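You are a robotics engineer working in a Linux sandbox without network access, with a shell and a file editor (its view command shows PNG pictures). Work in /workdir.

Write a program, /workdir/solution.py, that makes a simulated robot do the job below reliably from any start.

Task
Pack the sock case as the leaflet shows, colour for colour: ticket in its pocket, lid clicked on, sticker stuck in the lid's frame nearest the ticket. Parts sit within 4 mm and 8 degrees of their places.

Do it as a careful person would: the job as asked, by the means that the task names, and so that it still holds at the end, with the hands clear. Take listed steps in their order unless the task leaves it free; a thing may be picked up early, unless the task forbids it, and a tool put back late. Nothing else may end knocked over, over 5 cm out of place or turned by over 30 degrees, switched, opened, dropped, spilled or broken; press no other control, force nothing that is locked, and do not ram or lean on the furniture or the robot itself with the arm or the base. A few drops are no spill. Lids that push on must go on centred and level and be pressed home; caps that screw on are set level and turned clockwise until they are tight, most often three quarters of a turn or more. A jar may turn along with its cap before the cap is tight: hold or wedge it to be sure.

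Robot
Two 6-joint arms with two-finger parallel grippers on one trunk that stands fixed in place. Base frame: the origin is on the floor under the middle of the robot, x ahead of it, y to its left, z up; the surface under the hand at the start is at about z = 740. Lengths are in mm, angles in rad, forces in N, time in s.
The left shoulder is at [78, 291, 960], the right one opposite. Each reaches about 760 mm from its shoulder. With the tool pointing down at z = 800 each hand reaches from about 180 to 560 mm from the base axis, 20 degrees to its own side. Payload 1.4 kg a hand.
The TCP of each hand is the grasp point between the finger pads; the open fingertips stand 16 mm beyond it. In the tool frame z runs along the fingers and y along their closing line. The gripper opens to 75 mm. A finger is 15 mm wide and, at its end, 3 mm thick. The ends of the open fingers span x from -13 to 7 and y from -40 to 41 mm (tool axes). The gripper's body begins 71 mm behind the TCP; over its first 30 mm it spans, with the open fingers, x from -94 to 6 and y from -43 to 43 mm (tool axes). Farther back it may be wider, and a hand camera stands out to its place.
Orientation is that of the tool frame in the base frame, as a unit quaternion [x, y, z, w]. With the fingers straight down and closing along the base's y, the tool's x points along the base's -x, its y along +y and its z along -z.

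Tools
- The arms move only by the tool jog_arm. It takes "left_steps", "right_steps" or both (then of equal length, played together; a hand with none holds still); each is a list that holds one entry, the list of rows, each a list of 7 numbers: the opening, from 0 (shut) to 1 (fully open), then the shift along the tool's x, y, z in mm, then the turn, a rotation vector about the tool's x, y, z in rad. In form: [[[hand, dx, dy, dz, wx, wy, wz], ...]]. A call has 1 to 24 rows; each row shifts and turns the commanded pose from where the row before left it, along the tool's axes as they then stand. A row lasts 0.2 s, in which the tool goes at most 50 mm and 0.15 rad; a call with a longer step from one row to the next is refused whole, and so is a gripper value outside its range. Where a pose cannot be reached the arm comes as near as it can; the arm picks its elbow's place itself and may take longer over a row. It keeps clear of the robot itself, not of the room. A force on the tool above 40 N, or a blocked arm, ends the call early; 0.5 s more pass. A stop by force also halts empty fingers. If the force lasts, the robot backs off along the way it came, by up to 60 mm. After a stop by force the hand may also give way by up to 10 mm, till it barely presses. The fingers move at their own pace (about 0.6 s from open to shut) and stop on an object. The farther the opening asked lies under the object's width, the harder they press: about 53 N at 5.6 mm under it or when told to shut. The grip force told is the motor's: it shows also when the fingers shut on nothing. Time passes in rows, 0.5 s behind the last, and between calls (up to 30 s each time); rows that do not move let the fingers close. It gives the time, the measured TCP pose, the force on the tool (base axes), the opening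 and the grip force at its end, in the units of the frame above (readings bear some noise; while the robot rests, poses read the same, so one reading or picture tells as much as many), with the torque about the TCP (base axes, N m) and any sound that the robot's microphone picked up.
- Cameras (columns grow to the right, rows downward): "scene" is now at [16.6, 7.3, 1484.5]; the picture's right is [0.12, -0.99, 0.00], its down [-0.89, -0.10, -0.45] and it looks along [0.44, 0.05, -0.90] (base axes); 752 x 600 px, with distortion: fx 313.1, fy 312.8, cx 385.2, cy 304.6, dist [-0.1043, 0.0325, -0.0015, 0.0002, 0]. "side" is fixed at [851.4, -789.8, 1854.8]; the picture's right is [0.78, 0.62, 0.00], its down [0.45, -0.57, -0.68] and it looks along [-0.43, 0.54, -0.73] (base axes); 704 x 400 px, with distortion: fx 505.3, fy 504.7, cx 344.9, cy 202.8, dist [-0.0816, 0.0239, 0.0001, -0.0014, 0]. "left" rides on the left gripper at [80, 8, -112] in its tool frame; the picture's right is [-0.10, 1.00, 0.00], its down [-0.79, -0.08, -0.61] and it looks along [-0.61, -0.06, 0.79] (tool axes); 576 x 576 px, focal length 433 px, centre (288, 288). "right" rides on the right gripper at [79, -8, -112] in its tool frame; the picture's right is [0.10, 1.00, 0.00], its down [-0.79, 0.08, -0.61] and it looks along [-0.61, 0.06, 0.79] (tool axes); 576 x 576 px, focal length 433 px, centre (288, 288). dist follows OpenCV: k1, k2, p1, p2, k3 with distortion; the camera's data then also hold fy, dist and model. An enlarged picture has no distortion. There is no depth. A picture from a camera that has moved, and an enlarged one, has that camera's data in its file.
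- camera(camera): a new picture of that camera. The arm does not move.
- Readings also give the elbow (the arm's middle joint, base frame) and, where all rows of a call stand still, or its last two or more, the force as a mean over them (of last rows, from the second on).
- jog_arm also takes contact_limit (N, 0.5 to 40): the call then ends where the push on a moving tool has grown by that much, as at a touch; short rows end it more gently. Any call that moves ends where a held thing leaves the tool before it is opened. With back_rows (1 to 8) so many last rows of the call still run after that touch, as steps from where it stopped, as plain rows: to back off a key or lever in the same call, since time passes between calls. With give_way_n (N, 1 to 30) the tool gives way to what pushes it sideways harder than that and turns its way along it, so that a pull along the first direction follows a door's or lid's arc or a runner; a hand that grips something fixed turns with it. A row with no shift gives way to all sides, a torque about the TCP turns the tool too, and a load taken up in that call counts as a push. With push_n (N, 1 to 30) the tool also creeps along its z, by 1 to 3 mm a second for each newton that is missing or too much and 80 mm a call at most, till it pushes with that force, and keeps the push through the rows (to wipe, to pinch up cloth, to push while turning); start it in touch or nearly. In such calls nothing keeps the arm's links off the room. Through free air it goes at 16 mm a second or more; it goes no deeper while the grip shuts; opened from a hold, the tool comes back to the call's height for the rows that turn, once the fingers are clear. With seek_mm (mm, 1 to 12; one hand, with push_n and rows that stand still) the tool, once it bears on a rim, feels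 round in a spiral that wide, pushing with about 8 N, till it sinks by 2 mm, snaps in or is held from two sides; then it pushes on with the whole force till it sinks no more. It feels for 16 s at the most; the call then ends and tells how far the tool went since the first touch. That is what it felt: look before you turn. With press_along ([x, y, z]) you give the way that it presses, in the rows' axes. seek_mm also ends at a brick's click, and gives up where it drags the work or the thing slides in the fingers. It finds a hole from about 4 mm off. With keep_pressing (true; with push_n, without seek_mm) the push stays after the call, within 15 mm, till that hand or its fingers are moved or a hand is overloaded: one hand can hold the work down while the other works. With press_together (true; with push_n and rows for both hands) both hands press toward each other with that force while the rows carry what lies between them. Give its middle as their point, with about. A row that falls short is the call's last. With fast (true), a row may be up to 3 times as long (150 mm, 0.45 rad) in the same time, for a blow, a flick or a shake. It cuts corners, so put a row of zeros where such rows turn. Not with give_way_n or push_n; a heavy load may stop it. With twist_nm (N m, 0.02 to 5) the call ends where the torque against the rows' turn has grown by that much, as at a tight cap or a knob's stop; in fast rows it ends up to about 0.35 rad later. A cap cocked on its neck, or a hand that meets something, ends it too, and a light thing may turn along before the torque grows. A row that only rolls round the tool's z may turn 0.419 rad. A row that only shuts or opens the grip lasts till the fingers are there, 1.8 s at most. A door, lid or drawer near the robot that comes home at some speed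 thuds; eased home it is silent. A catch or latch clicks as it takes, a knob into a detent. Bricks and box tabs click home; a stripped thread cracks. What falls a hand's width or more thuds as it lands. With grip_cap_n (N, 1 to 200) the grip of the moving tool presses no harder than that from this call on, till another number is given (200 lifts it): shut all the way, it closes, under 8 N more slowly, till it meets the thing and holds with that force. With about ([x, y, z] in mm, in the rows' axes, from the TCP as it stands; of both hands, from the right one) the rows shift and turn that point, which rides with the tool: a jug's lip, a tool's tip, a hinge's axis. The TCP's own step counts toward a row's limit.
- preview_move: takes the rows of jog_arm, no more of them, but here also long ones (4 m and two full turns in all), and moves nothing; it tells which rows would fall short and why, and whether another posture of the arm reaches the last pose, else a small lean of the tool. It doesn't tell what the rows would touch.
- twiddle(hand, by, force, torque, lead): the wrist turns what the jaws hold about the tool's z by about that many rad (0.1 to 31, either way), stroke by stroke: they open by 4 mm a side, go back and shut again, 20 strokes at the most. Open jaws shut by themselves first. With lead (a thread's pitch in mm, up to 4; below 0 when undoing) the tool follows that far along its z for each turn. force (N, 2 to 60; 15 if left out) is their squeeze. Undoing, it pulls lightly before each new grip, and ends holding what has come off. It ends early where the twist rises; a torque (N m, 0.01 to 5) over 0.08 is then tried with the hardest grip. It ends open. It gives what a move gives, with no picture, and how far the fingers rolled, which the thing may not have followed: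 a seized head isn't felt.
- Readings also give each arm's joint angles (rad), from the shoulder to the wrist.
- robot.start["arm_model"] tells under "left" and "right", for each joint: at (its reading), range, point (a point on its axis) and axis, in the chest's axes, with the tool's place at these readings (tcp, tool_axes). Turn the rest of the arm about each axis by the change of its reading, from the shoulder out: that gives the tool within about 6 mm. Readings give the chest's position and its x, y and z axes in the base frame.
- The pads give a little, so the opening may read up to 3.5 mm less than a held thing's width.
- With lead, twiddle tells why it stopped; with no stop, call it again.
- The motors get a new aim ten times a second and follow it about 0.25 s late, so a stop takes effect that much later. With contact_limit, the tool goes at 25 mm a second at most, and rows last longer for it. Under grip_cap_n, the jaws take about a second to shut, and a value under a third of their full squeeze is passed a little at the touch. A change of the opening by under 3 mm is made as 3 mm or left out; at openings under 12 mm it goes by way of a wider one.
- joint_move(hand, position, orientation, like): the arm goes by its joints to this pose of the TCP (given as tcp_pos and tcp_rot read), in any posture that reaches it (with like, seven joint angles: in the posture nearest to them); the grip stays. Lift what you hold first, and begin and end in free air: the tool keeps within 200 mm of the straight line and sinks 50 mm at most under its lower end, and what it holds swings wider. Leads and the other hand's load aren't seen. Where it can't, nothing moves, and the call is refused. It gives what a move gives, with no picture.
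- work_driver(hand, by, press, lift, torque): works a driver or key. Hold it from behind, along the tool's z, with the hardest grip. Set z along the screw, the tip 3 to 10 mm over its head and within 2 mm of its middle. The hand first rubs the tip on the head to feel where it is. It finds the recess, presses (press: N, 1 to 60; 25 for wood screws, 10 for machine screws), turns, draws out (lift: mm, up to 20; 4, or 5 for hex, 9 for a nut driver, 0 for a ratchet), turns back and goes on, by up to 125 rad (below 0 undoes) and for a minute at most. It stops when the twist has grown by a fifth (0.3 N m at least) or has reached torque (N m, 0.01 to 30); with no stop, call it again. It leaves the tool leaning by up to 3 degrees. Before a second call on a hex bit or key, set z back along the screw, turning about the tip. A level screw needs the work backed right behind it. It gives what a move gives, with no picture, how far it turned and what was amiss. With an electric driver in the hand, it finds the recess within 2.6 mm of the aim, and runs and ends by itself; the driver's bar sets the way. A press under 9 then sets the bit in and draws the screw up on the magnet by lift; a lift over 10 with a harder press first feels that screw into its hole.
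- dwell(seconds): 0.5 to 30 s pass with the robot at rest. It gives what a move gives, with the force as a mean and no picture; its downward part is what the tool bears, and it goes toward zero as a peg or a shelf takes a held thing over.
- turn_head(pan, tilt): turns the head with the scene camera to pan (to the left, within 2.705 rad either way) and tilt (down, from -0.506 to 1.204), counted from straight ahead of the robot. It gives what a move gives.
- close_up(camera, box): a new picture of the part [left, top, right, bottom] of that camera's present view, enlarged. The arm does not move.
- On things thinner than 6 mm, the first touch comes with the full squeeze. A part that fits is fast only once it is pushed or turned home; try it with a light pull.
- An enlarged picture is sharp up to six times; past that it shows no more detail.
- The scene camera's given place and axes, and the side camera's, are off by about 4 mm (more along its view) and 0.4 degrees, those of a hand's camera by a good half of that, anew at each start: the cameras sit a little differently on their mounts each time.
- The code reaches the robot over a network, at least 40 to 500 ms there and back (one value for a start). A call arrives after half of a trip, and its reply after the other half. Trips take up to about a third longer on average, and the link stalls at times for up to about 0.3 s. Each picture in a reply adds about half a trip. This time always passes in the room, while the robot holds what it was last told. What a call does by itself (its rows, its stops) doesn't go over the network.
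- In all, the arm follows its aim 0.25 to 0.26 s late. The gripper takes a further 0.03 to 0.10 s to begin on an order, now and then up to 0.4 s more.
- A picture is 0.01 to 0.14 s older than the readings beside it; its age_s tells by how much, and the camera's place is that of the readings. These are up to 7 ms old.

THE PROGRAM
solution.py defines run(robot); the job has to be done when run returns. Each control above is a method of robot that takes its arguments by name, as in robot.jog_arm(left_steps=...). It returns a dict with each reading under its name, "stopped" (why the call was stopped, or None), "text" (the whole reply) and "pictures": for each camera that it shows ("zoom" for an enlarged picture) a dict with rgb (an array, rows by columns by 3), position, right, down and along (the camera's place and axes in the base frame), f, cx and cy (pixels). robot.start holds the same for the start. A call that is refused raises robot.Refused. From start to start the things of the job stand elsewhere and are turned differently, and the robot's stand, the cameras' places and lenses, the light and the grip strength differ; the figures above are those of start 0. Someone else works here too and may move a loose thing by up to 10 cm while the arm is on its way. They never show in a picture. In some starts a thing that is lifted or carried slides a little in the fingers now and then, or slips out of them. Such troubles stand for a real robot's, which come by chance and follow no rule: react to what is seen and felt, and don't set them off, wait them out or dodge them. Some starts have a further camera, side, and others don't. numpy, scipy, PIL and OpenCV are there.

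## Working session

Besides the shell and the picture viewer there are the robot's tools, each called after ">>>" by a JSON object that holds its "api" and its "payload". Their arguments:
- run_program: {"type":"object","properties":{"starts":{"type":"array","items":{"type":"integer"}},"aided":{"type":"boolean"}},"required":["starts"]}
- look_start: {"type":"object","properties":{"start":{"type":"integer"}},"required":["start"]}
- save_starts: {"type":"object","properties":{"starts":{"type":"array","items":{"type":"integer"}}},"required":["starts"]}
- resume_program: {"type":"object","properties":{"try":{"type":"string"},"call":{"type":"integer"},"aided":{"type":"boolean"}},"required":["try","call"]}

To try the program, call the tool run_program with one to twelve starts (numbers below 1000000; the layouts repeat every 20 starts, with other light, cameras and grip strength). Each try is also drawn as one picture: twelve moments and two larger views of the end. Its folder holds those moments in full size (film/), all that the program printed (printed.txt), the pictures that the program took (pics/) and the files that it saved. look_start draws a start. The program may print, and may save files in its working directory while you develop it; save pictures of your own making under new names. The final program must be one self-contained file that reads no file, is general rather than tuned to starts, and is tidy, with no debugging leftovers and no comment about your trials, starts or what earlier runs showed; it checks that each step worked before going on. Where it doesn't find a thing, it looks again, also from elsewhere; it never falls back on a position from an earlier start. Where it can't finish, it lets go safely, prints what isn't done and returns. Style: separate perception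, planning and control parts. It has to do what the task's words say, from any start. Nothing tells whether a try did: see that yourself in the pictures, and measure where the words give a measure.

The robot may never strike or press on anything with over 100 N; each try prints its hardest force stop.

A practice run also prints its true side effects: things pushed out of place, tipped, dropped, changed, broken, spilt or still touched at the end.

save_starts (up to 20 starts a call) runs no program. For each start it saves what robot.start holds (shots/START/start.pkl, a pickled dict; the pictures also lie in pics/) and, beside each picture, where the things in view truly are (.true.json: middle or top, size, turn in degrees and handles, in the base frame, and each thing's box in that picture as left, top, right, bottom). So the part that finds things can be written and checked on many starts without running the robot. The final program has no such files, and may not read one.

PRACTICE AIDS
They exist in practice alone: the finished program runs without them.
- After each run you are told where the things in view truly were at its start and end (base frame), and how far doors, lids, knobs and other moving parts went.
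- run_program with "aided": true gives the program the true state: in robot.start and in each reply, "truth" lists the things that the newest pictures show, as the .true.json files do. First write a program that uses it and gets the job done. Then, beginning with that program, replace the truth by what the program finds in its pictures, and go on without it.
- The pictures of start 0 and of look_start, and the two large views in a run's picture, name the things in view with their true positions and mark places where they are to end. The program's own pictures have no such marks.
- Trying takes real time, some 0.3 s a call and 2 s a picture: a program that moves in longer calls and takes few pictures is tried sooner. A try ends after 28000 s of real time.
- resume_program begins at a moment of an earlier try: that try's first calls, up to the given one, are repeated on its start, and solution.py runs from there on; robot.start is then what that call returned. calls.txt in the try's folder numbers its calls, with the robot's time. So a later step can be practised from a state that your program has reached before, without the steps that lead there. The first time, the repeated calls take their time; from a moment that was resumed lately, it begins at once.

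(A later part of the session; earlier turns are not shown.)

```bash
cd /workdir; cat src/h_control.py; cat src/k_job.py; cat src/o_run.py
```

```text
# =============================================================================================
# Control
# =============================================================================================


class Trouble(Exception):
    """A step didn't go as it should."""


def reading(reply, side):
    return pose(Rotation.from_quat(reply[side + "_tcp_rot"]).as_matrix(), reply[side + "_tcp_pos"])


class Trail:
    """How far each joint stays behind its command: a bias that goes with posture, and friction."""

    FRICTION = np.array([5.5, 22.0, 14.0, 13.0, 12.0, 12.0]) * 1e-3

    def __init__(self):
        self.x = np.c_[np.zeros(6), self.FRICTION]
        self.cov = np.tile(np.diag([0.008, 0.002]) ** 2, (6, 1, 1))

    def expected(self, way):
        return self.x[:, 0] + way * self.x[:, 1]

    def learn(self, way, trail, sliding, travelled):
        """One step of a Kalman filter, for the joints that were sliding their way."""
        self.cov[:, 0, 0] += 0.002 ** 2 + 0.012 ** 2 * travelled
        H = np.c_[np.ones(6), way]
        PH = np.einsum("nij,nj->ni", self.cov, H)
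        gain = PH * (sliding / ((H * PH).sum(1) + 0.002 ** 2))[:, None]
        self.x += gain * (trail - self.expected(way))[:, None]
        self.cov -= gain[:, :, None] * PH[:, None]
        self.x = np.clip(self.x, [-0.045, 0.003], np.c_[np.full(6, 0.045), 1.6 * self.FRICTION])


class Arm:
    """One arm, moved in true poses; its joints' friction and play are met by commanding past each aim.

    motors holds the joints' readings, q the angles of the links, which lag them by the play.
    """

    STIFFNESS = np.array([55.0, 55.0, 55.0, 11.0, 11.0, 10.0]) * 1e3
    PLAY = np.array([2.9, 1.3, 0.5, 0.8, 2.7, 1.0]) * 1e-3
    FULL_GAP = 75.0

    def __init__(self, robot, side):
        self.robot, self.side = robot, side
        self.kinematics = Kinematics(robot.start["arm_model"][side])
        self.calibration = Calibration(self.kinematics)
        self.command = reading(robot.start, side)
        self.given_mount = inverse(self.command) @ View(robot.start["pictures"][side]).T
        self.mount = self.given_mount
        self.opening, self.white = 1.0, None
        self.trail, self.failures, self.clicks = Trail(), [], 0
        self.way, self.q = np.zeros(6), self.kinematics.solve(self.command)
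        self.note(robot.start)

    def turn_to(self, T):
        self.motors = self.kinematics.solve(T)
        self.q = np.clip(self.q, self.motors - self.PLAY, self.motors + self.PLAY)

    def note(self, reply):
        self.turn_to(reading(reply, self.side))
        self.elbow = reply[self.side + "_joint angles"][3]
        self.gap = reply[self.side + "_finger_gap"]
        self.force = np.array(reply[self.side + "_ft_force"])
        self.text = reply.get("text", "")
        sounds = self.text.partition("heard:")[2].split("\n")[0]
        self.clicks += "snap" in sounds or "click" in sounds
        self.time = reply["time_s"]  #D
        Arm.truth = reply.get("truth")  #D

    def holds(self):
        return self.opening == 0

    @property
    def pose(self):
        return self.calibration.hand(self.q)

    def rough_room(self, poses):
        return self.kinematics.room(self.kinematics.solve(poses) - self.calibration.offsets)

    def room(self, poses):
        """How far the joints stay from their limits at these poses."""
        return np.minimum(self.rough_room(poses), self.kinematics.room(self.calibration.joints(poses)))

    def look(self):
        """A picture from the hand's camera, posed where that truly is, the gripper masked."""
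        view = View(self.robot.camera(camera=self.side)["pictures"][self.side], self.white)
        self.turn_to(view.reported @ inverse(self.given_mount))
        view.T = (self.pose @ self.mount @ inverse(self.given_mount)
                  @ inverse(self.kinematics.forward(self.motors)) @ view.reported)
        cover_gripper(view, self.pose, self.gap)
        return view

    def doubt(self, point):
        """Square root of the covariance of the error with which a thing at this point is seen."""
        return 1.3 * carry(point - self.pose[:3, 3]) @ self.calibration.doubt(self.q)

    def jog(self, rows, **options):
        reply = self.robot.jog_arm(**{self.side + "_steps": [rows]}, **options)
        self.note(reply)
        for line in self.text.split("\n"):  #D
            if not line.startswith(("left_", "right_", "left joints", "right joints", "time_s", "chest", "head", "stops so far")): print("   !", line[:300])  #D
        return reply

    def send(self, aims, gap=None, **options):
        """Commands these joint angles in turn, as rows; the fingers go evenly to the gap."""
        limits, rows = self.kinematics.limits, []
        first, last = self.opening, self.opening if gap is None else gap / self.FULL_GAP
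        for k, q in enumerate(aims):
            self.opening = first + (last - first) * min((k + 1) / max(len(aims) - 2, 1), 1)
            aim = self.kinematics.forward(np.clip(q, limits[:, 0] + 0.02, limits[:, 1] - 0.02))
            twist = difference(self.command, aim)
            count = int(max(np.linalg.norm(twist[:3]) / 48, np.linalg.norm(twist[3:]) / 0.145)) + 1
            for _ in range(count):
                axes = self.command[:3, :3].T / count
                rows.append([self.opening, *(axes @ twist[:3]).tolist(), *(axes @ twist[3:]).tolist()])
                self.command = displaced(self.command, twist / count)
        for first in range(0, len(rows), 24):
            stopped = self.jog(rows[first:first + 24], **options)["stopped"]
            if stopped:
                self.rest()
                raise Trouble(f"the {self.side} arm was stopped: {stopped}")
            if "out of reach" in self.text:
                self.fall_short(aims[-1], first + 24 < len(rows))

    def fall_short(self, aim, midway):
        """The robot has kept the hand from its command; a few millimetres don't matter."""
        self.command = self.kinematics.forward(self.motors + self.trail.expected(self.way))
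        if midway or np.linalg.norm((self.kinematics.forward(aim) - self.command)[:3, 3]) > 9:
            self.failures.append(self.calibration.hand(aim))
            raise Trouble(f"the {self.side} arm can't reach there")

    def press(self, limit, point=(0, 0, 0)):
        """Presses straight down, harder and harder, till something clicks or the force is reached."""
        start, clicks = self.motors, self.clicks
        slack = start + self.trail.expected(0)
        bend = -self.kinematics.jacobian(start, point)[2] / self.STIFFNESS
        for force in np.arange(6.0, 2 * limit, 3.0):
            self.send([slack + bend * (force - 1.5), slack + bend * force])
            print("   press", force, self.force, xyt(inverse(self.calibration.hand(start)) @ self.pose))  #D
            if self.clicks > clicks or np.linalg.norm(self.force) > limit:
                break
        self.way = np.zeros(6)
        self.send([slack + bend * force * share for share in (0.7, 0.4, 0.2, 0, 0)])

    def drag(self, T, lift, within=2.0):
        """Slides a light load to under a pose, a little lifted so that the hand doesn't lean on it.

        The pull is level, and grows while the load stays behind.
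        """
        start = raised(self.pose, lift)
        twist, pull = difference(start, T) * (1, 1, 0, 0, 0, 1), np.zeros(6)
        count = int(np.linalg.norm(twist[:2]) / 4) + 1
        self.move(start, step=2, free=False)
        for k in range(1, count + 10):
            aim = displaced(start, twist * min(k / count, 1))
            self.move(aim, free=False, bend=pull @ self.kinematics.jacobian(self.q) / self.STIFFNESS)
            lag = difference(self.pose, aim)
            print("   drag", np.round(lag * (1, 1, 1, 57, 57, 57), 1), np.round(pull, 1), self.force)  #D
            if k >= count and np.linalg.norm(lag * (1, 1, 0, 0, 0, 80)) < within:
                break
            pull += np.clip(lag, -7, 7) * (0.15, 0.15, 0, 0, 0, 4000)
        self.relax()
        self.move(raised(self.pose, start[2, 3] - lift - self.pose[2, 3]), step=2, free=False)

    def relax(self):
        """Stays where it is and stops pressing on what it touches."""
        self.way = np.zeros(6)
        self.send([self.motors + self.trail.expected(0)] * 2)

    def restate(self, q):
        """In free air, commands these joint angles outright, whatever the command had come to."""
        self.command = self.kinematics.forward(q)
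        self.note(self.robot.joint_move(
            hand=self.side, position=self.command[:3, 3].tolist(), like=self.kinematics.readings(q),
            orientation=Rotation.from_matrix(self.command[:3, :3]).as_quat().tolist()))

    def inward(self, T):
        return unit((self.kinematics.base - T[:3, 3]) * (1, 1, 0))

    def come_free(self):
        """Takes the hand a little up and toward the middle of its reach."""
        T = self.kinematics.forward(self.motors)
        self.rest()
        way = self.inward(T) * np.sign(np.pi / 2 - self.motors[2])
        self.restate(self.kinematics.solve(pose(p=25 * way + 20 * Z) @ T))

    def rest(self):
        """Takes the pose that the arm has come to as its command."""
        self.command, self.way = self.kinematics.forward(self.motors), np.zeros(6)

    def follow(self, path, free=True, bend=0.0, **options):
        """Follows joint angles, bend beyond them; in free air it learns how far the joints trail."""
        if min(self.kinematics.room(np.array(path))) < min(0.0, self.kinematics.room(self.q)) - 0.06:
            self.failures.append(self.calibration.hand(path[-1]))
            raise Trouble(f"the {self.side} arm can't reach there")
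        last, run, aims = self.q.copy(), np.zeros(6), []
        for q in path:
            step = np.where(np.abs(q - last) > 0.0015, q - last, 0)
            run = np.where(step * self.way < 0, 0, run) + np.abs(step)
            self.way = np.where(step != 0, np.sign(step), self.way)
            last += step
            aims.append(q + bend + self.way * self.PLAY + self.trail.expected(self.way))
        travelled = np.abs(path[-1] - self.q).max()
        self.send(aims + aims[-1:] * 3, **options)
        self.q = np.where(run > 0.015, self.motors - self.way * self.PLAY, self.q)
        if free:
            trail = self.kinematics.solve(self.command) - self.motors
            if np.abs(trail).max() > 0.09 or self.elbow < self.kinematics.BEND:
                print("   ASTRAY", np.round(trail * 1e3), xyt(self.command), self.text.replace("\n", " | "))  #D
                self.failures.append(self.calibration.hand(path[-1]))
                self.come_free()
                raise Trouble(f"the {self.side} arm didn't get where it was sent")
            self.trail.learn(self.way, trail, run > 0.015, travelled)

    def line(self, start, end, step):
        twist = difference(start, end)
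        count = int(max(np.linalg.norm(twist[:3]) / step, np.linalg.norm(twist[3:]) * 250 / step)) + 1
        return [self.calibration.joints(displaced(start, twist * (k + 1) / count)) for k in range(count)]

    def move(self, *poses, step=20.0, **options):
        """Moves the hand in straight lines through these poses."""
        path = []
        for start, end in zip((self.pose,) + poses, poses):
            path += path[-1:] + self.line(start, end, step)
        self.follow(path, **options)

    def travel(self, T, height):
        """Takes the hand up to a height, round to over the pose and down to it."""
        (over_start, start), (over_end, end) = (self.aloft(P, max(height, P[2, 3])) for P in (self.pose, T))
        qa, qb = self.calibration.joints(start), self.calibration.joints(end)
        count = int(max(np.linalg.norm(difference(start, end)[:3]) / 30, np.abs(qb - qa).max() / 0.11)) + 1
        path = self.line(self.pose, over_start, 20.0) + self.line(over_start, start, 15.0)
        for share in np.r_[1:count, count - np.array([0.55, 0.3, 0.17, 0.08, 0])] / count:
            q = qa + (qb - qa) * share
            P = self.calibration.hand(q)
            floor = start[2, 3] + (end[2, 3] - start[2, 3]) * share
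            path.append(q if P[2, 3] >= floor else self.calibration.joints(self.highest(P, floor)))
        self.follow(path + self.line(end, over_end, 12.0) + self.line(over_end, T, 20.0))

    def carry(self, T, height):
        """Like travel, but in straight lines and with its last attitude from the top of the lift on."""
        here = self.pose
        up = max(height, here[2, 3])
        over_end, end = self.aloft(T, max(height, T[2, 3]))
        self.move(self.highest(here, up), self.aloft(pose(T[:3, :3], here[:3, 3]), up)[1], end, over_end, T, step=14)

    def aloft(self, T, height):
        """The way from T to a height: straight up, and on toward the shoulder where the reach ends."""
        over = self.highest(T, height)
        poses = np.array([pose(p=self.inward(T) * nearer + Z * (height - T[2, 3])) @ T
                          for nearer in range(0, 121, 8)])
        fits = np.flatnonzero(self.room(poses) > 0.06)
        return over, poses[fits[0]] if len(fits) else over

    def highest(self, T, height):
        """The pose straight over T that comes nearest to the height."""
        poses = np.array([raised(T, up) for up in np.linspace(0, height - T[2, 3], 20)])
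        fits = self.room(poses) > min(0.06, self.room(T) - 0.001)
        return poses[np.flatnonzero(np.cumprod(fits))[-1]]

    def farthest(self, T, beyond):
        """The pose that lies as far out as the arm reaches, but at most that far beyond T."""
        poses = np.array([pose(p=self.inward(T) * nearer) @ T for nearer in range(-beyond, 12)])
        fits = self.kinematics.spare_reach(self.calibration.joints(poses)) > 1
        return poses[fits.argmax()] if fits.any() else T

    def settle(self, T, within, point=(0, 0, 0), axes=np.eye(4), tries=10):
        """Creeps to a pose till a point of the hand is within (mm, degrees; along axes) of its aim."""
        weight = np.kron(np.eye(2), axes[:3, :3].T) / (np.array(within) * np.repeat((1, DEG), 3))[:, None]
        at = pose(p=point)
        trace = []  #D
        for attempt in range(tries + 1):
            error = weight @ difference(self.pose @ at, T @ at)
            trace.append((np.round(error * within, 1), np.round(1e3 * (self.kinematics.solve(self.command) - self.motors)), self.force))  #D
            if np.abs(error).max() < 1 or attempt == tries:
                if attempt >= 6: [print("        ", *t) for t in trace]  #D
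                print("     settle", attempt, np.round(error * within, 1))  #D
                return np.abs(error).max() < 1
            J = weight @ self.kinematics.jacobian(self.q, point)
            active = np.ones(6, bool)
            for _ in range(2):
                A = J * active
                step = np.linalg.solve(A.T @ A + np.eye(6) / 0.012 ** 2, A.T @ error)
                active &= (step * self.way > 0) | (np.abs(step) > 0.0012)
            self.way = np.where(active, np.sign(step), self.way)
            before = self.motors
            step = active * (self.q + 0.85 * step + self.way * self.PLAY - before)
            resting = np.clip(self.kinematics.solve(self.command) - before,
                              self.trail.expected(-0.8), self.trail.expected(0.8))
            aim = before + step + np.where(active, self.trail.expected(self.way), resting)
            self.send([aim] * 3)
            stuck = self.way * (self.motors - before) < 0.3 * np.abs(step) - 0.0005
            self.trail.learn(self.way, aim - self.motors + 0.002 * stuck * self.way, active, 0)

    def grip(self, gap, force=200.0):
        self.opening = min(gap / self.FULL_GAP, 1.0)
        self.jog([[self.opening, 0, 0, 0, 0, 0, 0]] * 3, grip_cap_n=force)


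class SceneCamera:
    """Close-ups from the head's camera, posed where that truly is."""

    def __init__(self, robot):
        self.robot = robot
        self.whole = View(robot.start["pictures"]["scene"])
        self.correction, self.white = np.eye(4), None

    def look(self, T, half, height=60.0):
        """A close-up of the box that stands on the pose."""
        corners = apply(inverse(self.correction) @ T,
                        lattice((-half[0], 0, half[0]), (-half[1], 0, half[1]), (0, height)))
        uv = np.clip(self.whole.project(corners), 0, self.whole.size)
        box = np.r_[uv.min(0), uv.max(0)].tolist()
        view = View(self.robot.close_up(camera="scene", box=box)["pictures"]["zoom"], self.white)
        view.T = self.correction @ view.reported
        return view




class Load:
    """A thing in a hand: its pose there, its place in the case's frame, and where it was taken."""

    def __init__(self, arm, held, place, widths):
        self.arm, self.held, self.place, self.thinnest = arm, held, place, widths[0]
        self.as_taken, self.source = held, arm.pose
        self.unseen = 0

    @property
    def pose(self):
        return self.arm.pose @ self.held

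    def kept(self):
        """Paper is too thin to be felt; it counts as lost when it has twice not been seen."""
        return self.arm.holds() and self.arm.gap >= self.thinnest and (self.thinnest > 0 or self.unseen < 2)

    def hand(self, T):
        """The hand's pose that brings the thing to T."""
        return T @ inverse(self.held)

    def check(self, view, shape, what, slip, least=0.5):
        """Measures anew where the thing lies in the hand; slip is its doubt in the hand's axes.

        It may have slid farther between the pads, but only a slide across the line of sight shows.
        """
        if not self.kept():
            raise Trouble(f"the {what} has slipped out of the {self.arm.side} hand")
        hand = self.arm.pose
        T = hand @ self.as_taken
        across = np.cross(hand[:3, 1], T[:3, 3] - view.eye)
        root = spread(*slip, axes=hand)
        wide = combined(root, spread(pitch=3 * slip[4], axes=hand), np.c_[np.r_[7 * unit(across), 0, 0, 0]])
        fit, slid = (locate(view, shape, T, carry((T - hand)[:3, 3]) @ doubt, draws=2500, first=10)
                     for doubt in (root, wide))
        print("   held", round(fit.share, 2), round(fit.score), xyt(inverse(T) @ fit.T), "|", round(slid.share, 2), round(slid.score), xyt(inverse(T) @ slid.T))  #D
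        if slid.score > fit.score + 7:
            fit = slid
        dump("held", view, (shape, fit.T))  #D
        if fit.share < least:
            self.unseen += 1
            raise Trouble(f"the {what} isn't seen in the {self.arm.side} hand")
        self.held = inverse(hand) @ fit.T

    def check_pivot(self, view, shape):
        """Measures by how much a card has turned in its own plane, about the pads."""
        T, pads = self.pose, apply(self.arm.pose, 8 * Z)
        root = carry(T[:3, 3] - pads) @ spread(0.2, 0.2, 0.2, 3, 0.1, 0.1, T)
        fit = locate(view, shape, T, root, draws=500, first=8)
        turned = inverse(T) @ fit.T
        print("   pivot", round(fit.share, 2), fit.count, xyt(turned)[3])  #D
        if fit.share > 0.6 and abs(rotvec(turned[:3, :3])[0]) > 0.8 * DEG:
            self.held, self.as_taken = self.held @ turned, self.as_taken @ turned

    def put_back(self):
        self.arm.travel(raised(self.source, 45), TRAVEL_HEIGHT + 30)
        self.arm.move(raised(self.source, 2), step=5, free=False)
        self.arm.grip(self.arm.gap + 14)
        self.arm.move(raised(self.source, 45), step=10, free=False)


def feasible(move, what):
    print("  plan", what, move.arm.side, round(move.merit, 2), "pitch", round(np.arccos(np.clip(-move.pick[2, 2], -1, 1)) / DEG))  #D
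    if move.merit <= -0.1:
        raise Trouble(f"no hand can move the {what}")
    return move


def close_on(arm, T, axes, widths, what, force=200.0, within=(0.8, 2, 1.5, 1.5, 0.7, 0.6)):
    """Lowers the open hand to a grasp and shuts it; returns where it stood just before."""
    opened = arm.opening * arm.FULL_GAP
    arm.move(raised(T, 22), step=10)
    arm.settle(raised(T, 22), 2 * np.array(within), axes=axes, tries=4)
    arm.move(T, step=8)
    if (arm.pose - T)[2, 3] < 7:
        arm.settle(T, within, axes=axes, tries=7)
    if np.linalg.norm(difference(arm.pose, T)[:3]) > 5:
        arm.failures.append(T)
        raise Trouble(f"the fingers don't get round the {what}")
    before = arm.pose
    arm.grip(0, force)
    print("   gap", arm.gap, xyt(inverse(T) @ arm.pose))  #D
    if not widths[0] < arm.gap < widths[1]:
        arm.grip(opened)
        raise Trouble(f"the fingers missed the {what}")
    return before


def pinched(hand, T, grasp):
    """The pose in the hand of a thing at T, which the shutting fingers centre and square up."""
    off = difference(grasp, inverse(T) @ hand)
    return inverse(displaced(grasp, off * (0, 1, 1, 1, 0, 0)))


class Preparation:
    """Finds the things, learns the arms' errors, and slides within reach what lies beyond it."""

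    name = "the things found and within reach"

    def __init__(self, bench):
        self.bench, self.calibrated = bench, []
        self.slides = None

    def take(self):
        bench = self.bench
        bench.find_case()
        bench.find_rack()
        bench.find_lid()
        bench.find_block()
        bench.find_rolls()
        for arm in bench.arms:
            if arm not in self.calibrated:
                bench.calibrate(arm)
                self.calibrated.append(arm)
                bench.park(arm)
        if self.slides is None:
            self.slides = plan_room(bench.arms, bench.case, bench.lid, bench.rack, bench.block,
                                    bench.obstacles())
        while self.slides:
            what, start, goal = self.slides[0]
            now = {"case": self.slide_case, "lid": self.slide_lid, "rack": self.slide_rack}[what](goal)
            if abs((goal - now)[:2, 3] @ unit((goal - start)[:2, 3])) > 8 and bench.strictness == 1:
                raise Trouble(f"the {what} hasn't slid as far as it should")
            self.slides.pop(0)

    def slide(self, move, sight, T, gap, widths, lift, what):
        """Slides a thing at T over the mat."""
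        arm = feasible(move, what).arm
        arm.grip(gap)
        arm.travel(raised(move.pick, 45), TRAVEL_HEIGHT)
        seen = sight(arm) @ inverse(T)
        close_on(arm, seen @ move.pick, np.eye(4), widths, what, within=(1.5, 1.5, 1.5, 2, 2, 2))
        try:
            arm.drag(seen @ move.place, lift)
            print("   slid", xyt(inverse(seen @ move.place) @ arm.pose))  #D
        finally:
            arm.grip(gap)
        arm.move(raised(arm.pose, 30), step=10, free=False)
        self.bench.park(arm)

    def slide_case(self, goal):
        bench = self.bench
        self.slide(plan_case_slide(bench.arms, bench.case, goal, bench.obstacles()),
                   lambda arm: bench.sight_case(arm, arm.look()), bench.case, RIM_GAP, (0.5, 6), 1.5, "case")
        bench.case = goal
        bench.find_case()
        return bench.case

    def slide_lid(self, goal):
        bench = self.bench
        self.slide(plan_lid(bench.arms, bench.lid, goal, bench.obstacles()),
                   bench.sight_lid, bench.lid, HANDLE_GAP, HANDLE_WIDTHS, 3.0, "lid")
        bench.lid = goal
        bench.find_lid()
        return bench.lid

    def slide_rack(self, goal):
        """Only across its slots does the rack go with a divider."""
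        bench = self.bench
        goal = bench.rack @ shift((inverse(bench.rack) @ goal)[0, 3])
        self.slide(plan_rack_slide(bench.arms, bench.rack, bench.racked[1], goal, bench.obstacles()),
                   lambda arm: bench.sight_rack(arm, arm.look()), bench.rack, CARD_GAP, DIVIDER_WIDTHS, 4.5, "rack")
        bench.rack = goal
        bench.find_rack()
        return bench.rack

    def done(self):
        return self.slides == []


def leaflet_steps(bench):
    """The steps in the leaflet's order; its rows of rolls run from the back, each from the left."""
    rows = (("teal", "white", "white", "teal"), ("red", "yellow", "red", "yellow"),
            ("black", "black", "blue", "blue"))
    steps = [Preparation(bench)]
    steps += [DividerStep(bench, card, level(x, 0, CASE_FLOOR), 38)
              for card, x in zip(LONG_DIVIDERS, (29, -29))]
    steps += [DividerStep(bench, card, level(0, y, CASE_FLOOR, np.pi / 2), 27)
              for card, y in zip(SHORT_DIVIDERS, (58, 0, -58))]
    cells = [(colour, shift(x, y, CASE_FLOOR + ROLL_HALF))
             for x, row in zip((58, 0, -58), rows) for y, colour in zip((87, 29, -29, -87), row)]
    contents = [RollsStep(bench, cells), TicketStep(bench)]
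    return steps + contents + [LidStep(bench, contents), StickerStep(bench)]


def perform(bench, step):
    """Takes, puts and looks till the step is seen to be done; after trouble it looks afresh."""
    load, troubles = None, 0
    for _ in range(4 if isinstance(step, RollsStep) else 10):
        bench.strictness = 1.0 if troubles < 2 else 0.65
        try:
            if load is not None and load.kept():
                bench.stand_back()
                bench.find_case()
            else:
                bench.open_hands()
                bench.stand_back()
                load = step.take()
            if load is not None:
                step.put(load)
            bench.stand_back()
            if step.done():
                return True
        except (Trouble, bench.robot.Refused) as trouble:
            print(f"Working on {step.name}: {trouble}")
            troubles += 1
    try:
        if load is not None and load.kept():
            load.put_back()
        bench.stand_back()
    except (Trouble, bench.robot.Refused) as trouble:
        print(f"Clearing the hands: {trouble}")
    return False


def run(robot):
    bench = Bench(robot)
    steps = leaflet_steps(bench)
    import pickle; pickle.dump(robot.start, open("start.pkl", "wb"))  #D
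    for index, step in enumerate(steps):
        label = index + 12 * (index > 6)  #D
        if ONLY and label not in ONLY: continue  #D
        print("==", label, step.name, max(a.time for a in bench.arms))  #D
        keep(bench, steps[6], label)  #D
        if not perform(bench, step):
            print("Not done:", "; ".join(step.name for step in steps[index:]))
            return
    print("The case is packed.")


ONLY = None  #D
def keep(bench, rolls, index):  #D
    import pickle  #D
    skip = ("robot", "kinematics", "calibration", "trail")  #D
    arms = [({k: v for k, v in a.__dict__.items() if k not in skip}, {k: v for k, v in a.calibration.__dict__.items() if k not in skip}, a.trail.__dict__) for a in bench.arms]  #D
    state = {k: v for k, v in bench.__dict__.items() if k not in ("robot", "left", "right", "arms", "scene", "racked", "loose", "shown")}  #D
    state["rolls"] = [(s.released and (s.released[0].side, *s.released[1:]), s.sense, s.tolerance) for s in rolls.cells]  #D
    state["drift"], state["white"] = rolls.drift, bench.scene.white  #D
    pickle.dump((arms, state, bench.scene.correction, [c.slot for c in bench.racked], max(a.time for a in bench.arms)), open("state%02d.pkl" % index, "wb"))  #D
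```

```bash
cd /workdir; cat dev/sum.sh dev/log.sh; ls runs 2>/dev/null | tail -12; ls | head -40
```

```text
#!/bin/bash
# summary of a batch
for d in runs/$1_start*; do f=$d/printed.txt
echo "$(basename $d): $(grep -E 'is packed|^Not done' $f | head -1 | cut -c1-60) | $(grep -E '^  sticker [0-9]' $f | tail -1) | $(grep -E '^  lid ' $f | tail -1) | seats $(grep -c seated $f) looks $(grep -c pivot $f) centrings $(grep -c '^  cell' $f) lays $(grep -c '   lying' $f)"
done
#!/bin/bash
# log.sh RUN [first step [last step]]
f=$(ls -d /workdir/runs/$1* | head -1); [ -d /workdir/runs/$1 ] && f=/workdir/runs/$1
awk -v a=${2:-0} -v b=${3:-99} '/^== /{n=$2} n>=a && n<=b' $f/printed.txt | grep -v "^        " | sed 's/  */ /g; s/np.float64//g; s/array//g; s/\[ /[/g; s/ \]/]/g' | cut -c1-170
040_start67
040_start68
040_start81
040_start98
041_start118
041_start33
041_start62
041_start64
041_start65
041_start71
041_start75
041_start81
__pycache__
dev
pics
runs
shots
solution.py
src
start0
view
```

```bash
cd /workdir; for r in 041_start118 041_start65 041_start81 041_start33 041_start62; do echo "#### $r"; dev/log.sh $r 19 19 | grep -E "at |aside|seated|Working|plan|held|TRUE|true|hover" | cut -c1-150; done
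```

```text
#### 041_start118
 plan ticket right 0.99 pitch 20
 held 0.78 50 [-0.5 -1.7 -0.6 -0.5 0.3 -0.1] | 0.77 51 [-0.5 -2.3 -1.4 -0.5 0.3 -0.1]
 TC hover belief [418.3 75. 836.2] truth-belief [6.7 -3. -0.2] tilt 13.0 14 yaw -7.0 -97.0 [522.6 65.7 749.3 -0. 0.4 -6.6]
 at [1.7 6. 23.2] [13.1 -0.2 -0.4] [-6.2 -3.3 3.6]
 at [4.4 5.1 23.7] [1.8 -0.9 -0.2] [-1.3 -2.4 6.3]
 aside 6.0
 at [-0.6 9.5 21.5] [13.8 -0.4 -0.1] [-4.1 -2. 0.5]
 at [-0.7 -2.1 14.] [0.1 0.2 -0.5] [-1.3 -2.3 2.1]
 aside 0.7
 at [-0.2 -0.4 0.] [0.2 0. -0.3] [2.9 1.8 6.2]
 TC seated belief [419.8 76.2 787.7] truth-belief [6.2 -1.2 -1.7] tilt 0.4 1 yaw -7.0 -97.0 
 seated 0.82 [0.5 -0.1 2.2 0.1 0.1 -0.] 2.3 [35, 24]
#### 041_start65
 plan ticket right 1.0 pitch 5
 held 0.96 62 [0.6 -0.6 -0.1 -0.2 -0.4 -0.1] | 0.96 62 [0.6 -0.7 0. -0.7 -0.4 -0.1]
 TC hover belief [358.3 -10.5 836.] truth-belief [-4.3 -2.5 -2.] tilt 12.9 13 yaw -0.7 -90.0 [460.8 -7.7 749.8 0.1 0.2 -0.2]
 at [2.8 8.5 24.7] [13.7 -0.4 -0.1] [-5.2 -2.6 3.]
 at [2.7 7.7 24.8] [1.8 -0.9 0.1] [-0.5 -0.2 9.2]
 aside 4.6
 at [2.9 11.9 25.8] [14.3 -1.1 -0.1] [-5.7 -3.7 0.1]
 at [3.5 3.2 24.6] [1.1 -1.4 -0.2] [-1.3 -1.9 4.7]
 aside 5.8
 at [-0. 7.7 18.1] [13.1 -0.2 -0.2] [-6.5 -4. 0.3]
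 at [-0.8 -0.8 12.1] [0.1 0.2 -0.1] [0.5 0. 1.7]
 aside 1.0
 at [-0.5 0.5 1.4] [0.1 -0.1 -0.] [0.8 -0.1 8.3]
 TC seated belief [355.4 -8.5 788.4] truth-belief [-3.4 -1.5 -2.4] tilt 0.2 0 yaw -0.1 -90.0 
 seated 0.92 [0.4 0. 2.9 0.1 0.1 0.1] 3.0 [50, 26]
#### 041_start81
 plan ticket right 0.87 pitch 20
 held 0.82 54 [-0.3 -1.5 -0.5 -0.4 0.2 -0.5] | 0.83 55 [-0.3 -1. 0.3 -1.1 0.2 -0.5]
 TC hover belief [427.5 69.5 835.4] truth-belief [-0.5 2.5 -0.4] tilt 12.8 13 yaw -7.1 -97.0 [530.6 62. 748.7 -0.1 0.5 -6.6]
 at [4.5 7.9 23.3] [13.7 -1.1 0.2] [-3.9 -1.9 1.6]
 at [3.1 2. 25.3] [1. -1.2 -0.2] [-2.1 -2.8 4.7]
 aside -1.8
 at [4.3 10.4 24.8] [14. -0.7 0.1] [-4.3 -3.1 0.7]
 at [4.1 1.9 24.3] [1. -1.2 -0.1] [-1.8 -3.6 4.6]
 aside 6.5
 at [3.3 9.3 24.5] [13.8 -1. -0.1] [-5.3 -3.5 0.2]
 at [3.9 2.2 25.4] [0.9 -0.9 -0.3] [1.7 1.3 7.2]
 aside 6.7
 at [-2.3 7.9 21.4] [13.6 -0. 0.] [-5.5 -3.1 0.2]
 at [-2.1 -1.4 14.4] [0.5 0. 0.] [0.1 -0.7 1.8]
 aside 0.9
 at [-1.9 -0.8 1.3] [0.3 0.1 -0.1] [-3.3 -2.6 4.3]
 TC seated belief [427.1 71.9 788.5] truth-belief [-0.1 3.1 -2.5] tilt 0.5 1 yaw -6.9 -97.0 
 seated 0.84 [0.6 -0.6 2. 0.6 0.1 0.1] 2.7 [36, 26]
#### 041_start33
 plan ticket right 1.0 pitch 20
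 held 0.99 74 [0. 0.2 0.2 0.1 -0. -0.1] | 0.99 74 [0. 0.1 0.3 -0.2 -0. -0.1]
 TC hover belief [431.9 73.8 833.8] truth-belief [-4.9 -3.8 -0.8] tilt 13.3 13 yaw -6.0 -96.0 [536.6 68.8 749. -0. 0.3 -5.8]
 at [4.3 11. 25.6] [14. -0.9 -0.] [-7.4 -3.6 1.7]
 at [4.9 8.5 25.2] [2.1 -1.1 -0.] [0.1 -1. 6.5]
 aside -2.5
 at [1.3 6.3 16.5] [13.1 0.2 -0.1] [-7.7 -4. 0.7]
 at [-0.2 0.6 11.] [0.4 0.1 0.3] [0.9 -0.9 3.2]
 aside -0.5
 at [0.3 0.9 0.7] [0.2 0.1 0.] [0.9 0.7 7.5]
 TC seated belief [433.5 79.4 787.9] truth-belief [-5.5 -4.4 -1.9] tilt 0.5 0 yaw -5.7 -96.0 
 seated 0.84 [0.9 -0.8 2.9 0.5 0.2 0.2] 3.6 [34, 21]
#### 041_start62
 plan ticket right 1.0 pitch 15
 held 0.98 57 [-0.1 0.3 -0.1 -0.3 0.2 0.3] | 0.98 58 [-0.1 0.3 0. -0.5 0.2 0.3]
 TC hover belief [352.6 -107.9 835.2] truth-belief [-3.6 1.9 -6.2] tilt 13.4 13 yaw 0.8 -90.0 [460.4 -112. 750.3 -0.1 0. 0.4]
 at [-1.1 9.9 26.9] [-14.1 -0.4 0.7] [-6.3 -3.6 4.2]
 at [-2.6 7.3 24.7] [-2.1 -0. 0.7] [1.2 2.8 11.7]
 aside -5.6
 at [4.3 6.3 27.6] [-13.1 -0.4 0.2] [-4.8 -2.7 4.]
 at [4.5 3.1 24.6] [-1.2 -0.9 0.1] [0.9 1.7 9.4]
 aside 7.7
 at [0. 5.3 27.1] [-13.3 -0.2 0.] [-4.8 -4.5 4.]
 at [0.5 4.5 24.8] [-1.4 -0.3 0.4] [1.2 2.3 11.7]
 aside 2.6
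 at [-0.4 4.1 17.] [-12.7 -0.1 0.1] [-3.2 -2.9 1.7]
 at [-0.5 -0.5 11.3] [-0.3 0.4 0.2] [-0.6 0.1 2.5]
 aside 0.5
 at [-0.3 -1.2 2.2] [-0.2 0.2 -0.] [0.3 -0.4 6.9]
 TC seated belief [354.6 -109.5 789.5] truth-belief [-2.6 1.5 -3.5] tilt 0.3 0 yaw 0.4 -90.0 
 seated 0.94 [0.8 0.7 1.5 -0.6 0.2 -0.3] 2.4 [42, 34]
```

```bash
cd /workdir; cat src/j_bench.py
```

```text
# =============================================================================================
# The job
# =============================================================================================

TRAVEL_HEIGHT = 900.0


def dump(name, view, *pairs):  #D
    im = view.rgb.copy()  #D
    for shape, T in pairs:  #D
        P, uv, n = project_edges(view, shape.seen_from(view, T), T); ok = view.shows(uv)  #D
        off = edge_offsets(view.feature(shape.feature), uv, n, 3, shape.contrast)  #D
        for u, o, s in zip(uv, off, ok):  #D
            if np.abs(u).max() < 3000: cv2.circle(im, (int((u[0]-.5)*16), int((u[1]-.5)*16)), 12, (0,0,255) if not s else (0,255,0) if abs(o) < 1 else (255,0,0), -1, cv2.LINE_AA, 4)  #D
    dump.n = getattr(dump, "n", 0) + 1  #D
    cv2.imwrite("d%03d_%s.png" % (dump.n, name), im[..., ::-1])  #D
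    import pickle; maps, view._maps = view._maps, {}  #D
    pickle.dump((view.__dict__, [T for _, T in pairs]), open("d%03d_%s.pkl" % (dump.n, name), "wb")); view._maps = maps  #D
def xyt(T): return np.round(np.r_[T[:3, 3], rotvec(T[:3, :3]) / DEG], 1)  #D
def tr(label, load, case):  #D
    things = Arm.truth["things"] if isinstance(Arm.truth, dict) else Arm.truth  #D
    mine = inverse(case @ load.place) @ load.pose; R = load.place[:3, :3]; out = ""  #D
    if things:  #D
        divs = [t for t in things if "divider" in t["name"] and t["centre"][1] > case[1, 3] - 100]  #D
        if len(divs) == 5: tr.case = np.r_[np.mean([t["centre"][:2] for t in divs], 0), MAT]  #D
        t = min(things, key=lambda t: np.linalg.norm(np.array(t["centre"]) - load.pose[:3, 3]))  #D
        if hasattr(tr, "case"): out = (np.array(t["centre"]) - tr.case - load.place[:3, 3] - R @ mine[:3, 3], t["tilt"])  #D
    print("   TR", label, np.round(R @ mine[:3, 3], 1), np.round(R @ rotvec(mine[:3, :3]) / DEG, 1), "truth-belief", out)  #D
def tc(label, T, arm=None, case=None):  #D
    if arm is not None and Arm.truth is not None: arm.robot.camera(camera="scene") if 0 else arm.jog([[arm.opening, 0, 0, 0, 0, 0, 0]])  #D
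    things = Arm.truth["things"] if isinstance(Arm.truth, dict) else Arm.truth  #D
    things = [t for t in things or [] if "roll" not in t["name"]]  #D
    if not things: return  #D
    c = apply(T, (0, 0, 21)); t = min(things, key=lambda t: np.linalg.norm(np.array(t["centre"]) - c))  #D
    if "ticket" in t["name"]: c = apply(T, (0, 0, 33))  #D
    print("   TC", label, "belief", np.round(c, 1), "truth-belief", np.round(np.array(t["centre"]) - c, 1), "tilt", round(np.arccos(min(T[2, 2], 1)) / DEG, 1), t.get("tilt"), "yaw", round(heading(T) / DEG, 1), t.get("turn", t.get("yaw")), "" if case is None else xyt(case))  #D
np.set_printoptions(suppress=True, precision=2, linewidth=170)  #D


class Bench:
    """The robot, what it knows of the things before it, and the looks that keep that true."""

    def __init__(self, robot):
        self.robot = robot
        self.left, self.right = self.arms = [Arm(robot, side) for side in ("left", "right")]
        self.scene = SceneCamera(robot)
        self.case = self.leaflet = self.rack = self.lid = self.block = self.shown = None
        self.racked = LONG_DIVIDERS + SHORT_DIVIDERS
        self.loose, self.packed, self.vacated = [], [], []
        self.mat = None
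        self.ticket_in = False
        self.strictness = 1.0

    def park(self, arm):
        side = np.sign(arm.kinematics.base[1])
        place = shift(270, side * 490, 980) @ tool(side * 45 * DEG)
        if np.abs(difference(arm.pose, place)[:3]).max() > 40:
            arm.travel(place, TRAVEL_HEIGHT + 40 * arm.holds())
            arm.restate(arm.kinematics.solve(arm.command))

    def stand_back(self):
        for arm in self.arms:
            try:
                self.park(arm)
            except Trouble:
                arm.come_free()
                self.park(arm)

    def open_hands(self):
        for arm in self.arms:
            if arm.holds():
                arm.grip(arm.gap + 14)

    def obstacles(self, handled=None):
        """What the hands keep clear of; the fingers may go to the handled roll."""
        things = [Obstacle(self.case, CASE_FLANGE, CASE_RIM, hollow=True),
                  Obstacle(self.leaflet, (100, 280), 350)]
        things += [roll_obstacle(self.case @ cell) for cell in self.packed]
        things += [roll_obstacle(roll.T, roll is handled) for roll in self.loose]
        if self.rack is not None:
            things.append(Obstacle(self.rack, (RACK_HALF[0], 114), 46, hollow=True))
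        if self.lid is not None:
            things += [Obstacle(self.lid, LID_HALF, LID_TOP, hollow=True),
                       Obstacle(self.lid, HANDLE_HALF, LID_TOP + HANDLE_HEIGHT, hollow=True)]
        if self.block is not None:
            things.append(Obstacle(self.block @ shift(-4, 14), (34, 59), BLOCK_TOP, hollow=True))
        if self.ticket_in:
            things.append(Obstacle(self.case @ POCKET, (1, TICKET.length / 2), TICKET.height))
        return things

    def hand_views(self, target, distance=330.0):
        """Each hand that is free and can look at a place, with its picture of it."""
        for arm in self.arms:
            toward = np.arctan2(*(target - arm.kinematics.base)[1::-1])
            T = plan_view(arm, target, toward, distance, [] if self.case is None else self.obstacles())
            if T is not None and not arm.holds():
                arm.travel(T, TRAVEL_HEIGHT)
                view = arm.look()
                self.park(arm)
                yield arm, view

    def find(self, what, shape, last, region, half, shares, mark=None, doubt=spread(4, 4, yaw=3), leans=False):
        """Finds a thing where it was last seen, else by its mark round the region, also by hand.

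        shares are the parts of its edges that make a find sure, and that are enough at a pinch.
        """
        def inspect(view, T):
            fit = locate(view, shape, T, doubt, draws=2500, keep=6)
            if leans and fit.share < shares[0]:
                leaning = locate_leaning(view, shape, T)
                fit = leaning if leaning.share >= shares[0] else fit
            print("  find", what, xyt(fit.T), round(fit.share, 2))  #D
            dump(what, view, (shape, fit.T))  #D
            return fit, view

        def finds():
            if last is not None:
                yield inspect(self.scene.look(last, np.add(half, 25)), last)
            wide, root = self.scene.look(region, np.add(half, (200, 260))), spread(75, 90, yaw=11)
            for _, view in itertools.chain([(None, wide)], self.hand_views(region[:3, 3])):
                for x in search(view, mark or shape, region, root, draws=40000, first=9, keep=3):
                    T = displaced(region, root @ x)
                    yield inspect(self.scene.look(T, np.add(half, 25)), T)
                    if view is not wide:
                        yield inspect(view, T)
                if best[0].share >= shares[1]:
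                    return

        best, region = None, region if last is None else last
        for find in finds():
            if best is None or find[0].share > best[0].share:
                best = find
            if best[0].share >= shares[0]:
                break
        if best[0].share < shares[1]:
            raise Trouble(f"the {what} isn't found")
        self.shown = best[1]
        return best[0].T

    def find_case(self):
        """Finds the case; the first time, it also tells the scene camera's error."""
        first = self.case is None
        doubt = spread(4, 4, 6, 0.5, 0.5, 3) if first else spread(4, 4, yaw=3)
        seen = self.find("case", CASE, self.case, level(480, 0, MAT), (112, 125), (0.72, 0.45), doubt=doubt)
        if first:
            seen, self.scene.correction = corrected_eye(self.shown, seen)
            self.shown.T = self.scene.correction @ self.shown.T
            self.leaflet = seen @ shift(130, -200, TABLE - MAT) @ turn(Y * 25 * DEG) @ shift(100)
            self.mat, self.scene.white = seen, case_white(self.shown, seen)
        self.case = seen

    def find_rack(self):
        self.rack = self.find("rack", rack_shape(self.racked), self.rack, self.case @ shift(-150, -280),
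                              (80, 115), (0.66, 0.4), doubt=spread(14, 6, yaw=3))

    def find_lid(self):
        self.lid = self.find("lid", LID, self.lid, self.case @ shift(0, -280), LID_HALF, (0.85, 0.6), HANDLE,
                             leans=True)

    def find_block(self):
        self.block = self.find("sticker's block", BLOCK, self.block, self.case @ shift(-150), (45, 75),
                               (0.68, 0.35))

    def roll_views(self):
        """Pictures of where the rolls wait, from the head and then from the hands."""
        yield self.scene.look(self.mat @ shift(-50, 230), (280, 330))
        for _, view in self.hand_views(apply(self.mat, (-20, 260, 40)), 400.0):
            yield view

    def find_rolls(self, wanted=None):
        """Finds the rolls that stand outside the cells; for a wanted colour it looks farther."""
        self.loose = []
        tops = self.mat @ shift(-50, 200, ROLL_HALF + GROOVE_TOP)
        for view in self.roll_views():
            spirals = [(*spiral, sense) for sense in (1, -1)
                       for spiral in find_spirals(view, tops, (330, 420), sense)]
            for strength, top, sense in sorted(spirals, key=lambda spiral: -spiral[0]):
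                known = [roll.T for roll in self.loose] + [self.case @ cell for cell in self.packed]
                roll = Roll(roll_colour(view, top), top @ shift(z=-GROOVE_TOP), sense)
                if all(np.linalg.norm((T - top)[:2, 3]) > 30 for T in known) and stands(view, roll, strength):
                    self.loose.append(roll)
            print("  rolls", [(r.colour[:3], *np.round(r.T[:2, 3]).astype(int).tolist()) + ("down",) * (r.sense < 0) for r in self.loose])  #D
            if wanted is None or self.standing(wanted):
                return

    def standing(self, colour):
        return [roll for roll in self.loose if roll.colour == colour]

    def ground(self, point):
        """The height of what a loose roll rests on: the dividers, the mat or the table beyond it."""
        if (np.abs(apply(inverse(self.case), point)[:2]) < CASE_INNER).all():
            return MAT + CASE_FLOOR + LONG_DIVIDERS[0].height
        return MAT if apply(inverse(self.mat), point)[0] < MAT_EDGE else TABLE

    def find_lying_roll(self, colour, laid=None):
        """The pose of a roll that lies on its side; laid is how it was last put down."""
        for view in self.roll_views():
            for roll in self.loose:
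                view.cover(roll_outline(roll.T), 2)
            found = find_lying(view, self.mat @ shift(-50, 200, 20), (330, 420), colour, self.ground)
            fit, T = max(found, key=lambda roll: roll[0], default=(0, None))
            print("  lying", fit, T is not None and xyt(T)[:3])  #D
            if fit > 0.72 * self.strictness ** 0.5:
                near = self.scene.look(pose(p=T[:3, 3] - 30 * Z), (70, 70))
                T = refine_lying(near, T, 4)[1]
                print("  top", top_evidence(near, T), top_evidence(view, T)); dump("lying", near)  #D
                evidence = top_evidence(near, T) + top_evidence(view, T)
                if laid is not None:
                    evidence += 0.2 * laid[:3, 2] @ T[:3, 2]
                return T if evidence > 0 else T @ turn(X * np.pi)
        raise Trouble(f"no {colour} roll is found")

    def free_spots(self):
        """The clearest places on that part of the mat where rolls stand or have stood."""
        stood = np.array(self.vacated + [roll.T[:2, 3] for roll in self.loose])
        ground = cv2.convexHull(stood.astype(np.float32))
        spots = lattice(*(np.arange(low, high, 8.0) for low, high in zip(stood.min(0), stood.max(0))), (MAT + 20,))
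        spots = spots[[cv2.pointPolygonTest(ground, tuple(spot[:2]), False) >= 0 for spot in spots]]
        clear = np.min([thing.distance(spots) for thing in self.obstacles()], 0)
        order = np.argsort(np.linalg.norm(spots[:, :2] - stood.mean(0), axis=1) / 10 - np.minimum(clear, 90))
        return distinct(spots[order][clear[order] > 40, :2], np.eye(2), 45, 8)

    def sight(self, arm, view, shape, T, root, what, least, **options):
        """Finds a thing in a hand's picture, near where it is expected; root is that pose's doubt."""
        fit = locate(view, shape, T, combined(arm.doubt(T[:3, 3]), root), **options)
        print("   sight", what, round(fit.share, 2), fit.count, xyt(inverse(T) @ fit.T))  #D
        dump(what, view, (shape, fit.T))  #D
        if fit.share < least * self.strictness:
            raise Trouble(f"the {arm.side} hand's camera doesn't show the {what} where it should be")
        return fit

    def sight_case(self, arm, view, covered=(), least=0.5, doubt=1.0):
        """The case's pose as a hand's camera shows it, but for the bodies that cover it."""
        for points in list(covered) + [roll_outline(self.case @ cell) for cell in self.packed] + [
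                roll_outline(roll.T) for roll in self.loose]:
            view.cover(points)
        root = doubt * spread(1, 1, yaw=0.5)
        return self.sight(arm, view, CASE, self.case, root, "case", least, draws=2500).T

    def sight_rack(self, arm, view):
        """The rack's pose as a hand's camera shows it; its long edges would hide a shift along them."""
        shape = rack_shape(self.racked)
        fit = self.sight(arm, view, shape, self.rack, spread(2, 2, yaw=1), "rack", 0.35)
        other = locate(view, shape, fit.T, spread(1, 40, 1, yaw=2, axes=fit.T))
        if other.score > fit.score + 20 and np.linalg.norm((other.T - fit.T)[:3, 3]) > 10:
            raise Trouble("the rack has been moved")
        return fit.T

    def sight_roll(self, arm, view, roll):
        """A standing roll's pose as a hand's camera shows it: by its spiral, and then by its outline."""
        top, root = roll.T @ shift(z=GROOVE_TOP), spread(2, 2, 1, yaw=4)
        tops = find_spirals(view, top, (10, 10), roll.sense, 0.45)
        if not tops:
            return self.sight(arm, view, roll_shape(view, roll.T, roll.sense), roll.T, root,
                              f"{roll.colour} roll", 0.45).T
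        T, root = sighted(view, roll.T, combined(arm.doubt(top[:3, 3]), root), top[:3, 3], tops[0][1][:3, 3])
        fit = locate(view, roll_shape(view, T, roll.sense), T, root, draws=1500, first=8)
        print("   sight", roll.colour, "roll", round(fit.share, 2), round(tops[0][0], 2), (T - roll.T)[:3, 3], (fit.T - roll.T)[:3, 3])  #D
        dump(roll.colour + " roll", view, (roll_shape(view, T, roll.sense), fit.T))  #D
        return fit.T if fit.share > 0.4 else T

    def sight_lid(self, arm, least=0.55):
        return self.sight(arm, arm.look(), LID, self.lid, spread(2, 2, 1, yaw=0.5), "lid", least).T

    def calibrate(self, arm):
        """Learns the arm's errors from views of the case, and its camera's from its fingers."""
        centre = apply(self.case, (0, 0, 30))
        toward = np.arctan2(*(centre - arm.kinematics.base)[1::-1])
        square = heading(self.case)
        across = square - np.sign(arm.kinematics.base[1]) * np.pi / 2
        sights = []
        for yaw, distance in ((toward, 330), (square, 280), (across, 300), (toward, 240)):
            T = plan_view(arm, centre, yaw, distance, self.obstacles())
            if T is None:
                continue
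            arm.travel(T, TRAVEL_HEIGHT)
            view = arm.look()
            fit = locate(view, CASE, self.case, arm.doubt(self.case[:3, 3]),
                         draws=4000 if sights else 20000, first=14 if sights else 25, keep=6)
            print("  cal", xyt(T)[:3], round(fit.share, 2), fit.count, np.round(difference(self.case, fit.T) * [1, 1, 1, 57, 57, 57], 1))  #D
            dump("cal", view, (CASE, fit.T))  #D
            if fit.share < 0.5:
                continue
            eye, arm.white = self.case @ inverse(fit.T) @ view.T, case_white(view, fit.T)
            B = carry(arm.pose[:3, 3] - fit.T[:3, 3])
            sights.append((arm.q, eye, 4 * B @ fit.cov @ B.T, view))
            arm.calibration.learn(arm.q, eye @ inverse(arm.mount), sights[-1][2])
        if len(sights) < 2:
            raise Trouble(f"the {arm.side} hand's camera doesn't show the case")
        for *_, view in sights:
            view.T, view.mask = arm.given_mount, np.zeros_like(view.mask)
        fingers = refine([sight[3] for sight in sights], finger_shape(arm.gap), np.eye(4),
                         spread(3, 3, 3), reaches=(16, 12, 8, 5, 3, 2, 2))
        print("  fingers", xyt(fingers.T)[:3], round(fingers.share, 2))  #D
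        arm.mount = inverse(fingers.T) @ arm.given_mount
        arm.calibration = Calibration(arm.kinematics)
        for q, eye, cov, _ in sights:
            arm.calibration.learn(q, eye @ inverse(arm.mount), cov)
        print("  offsets", arm.calibration.offsets / DEG)  #D
```

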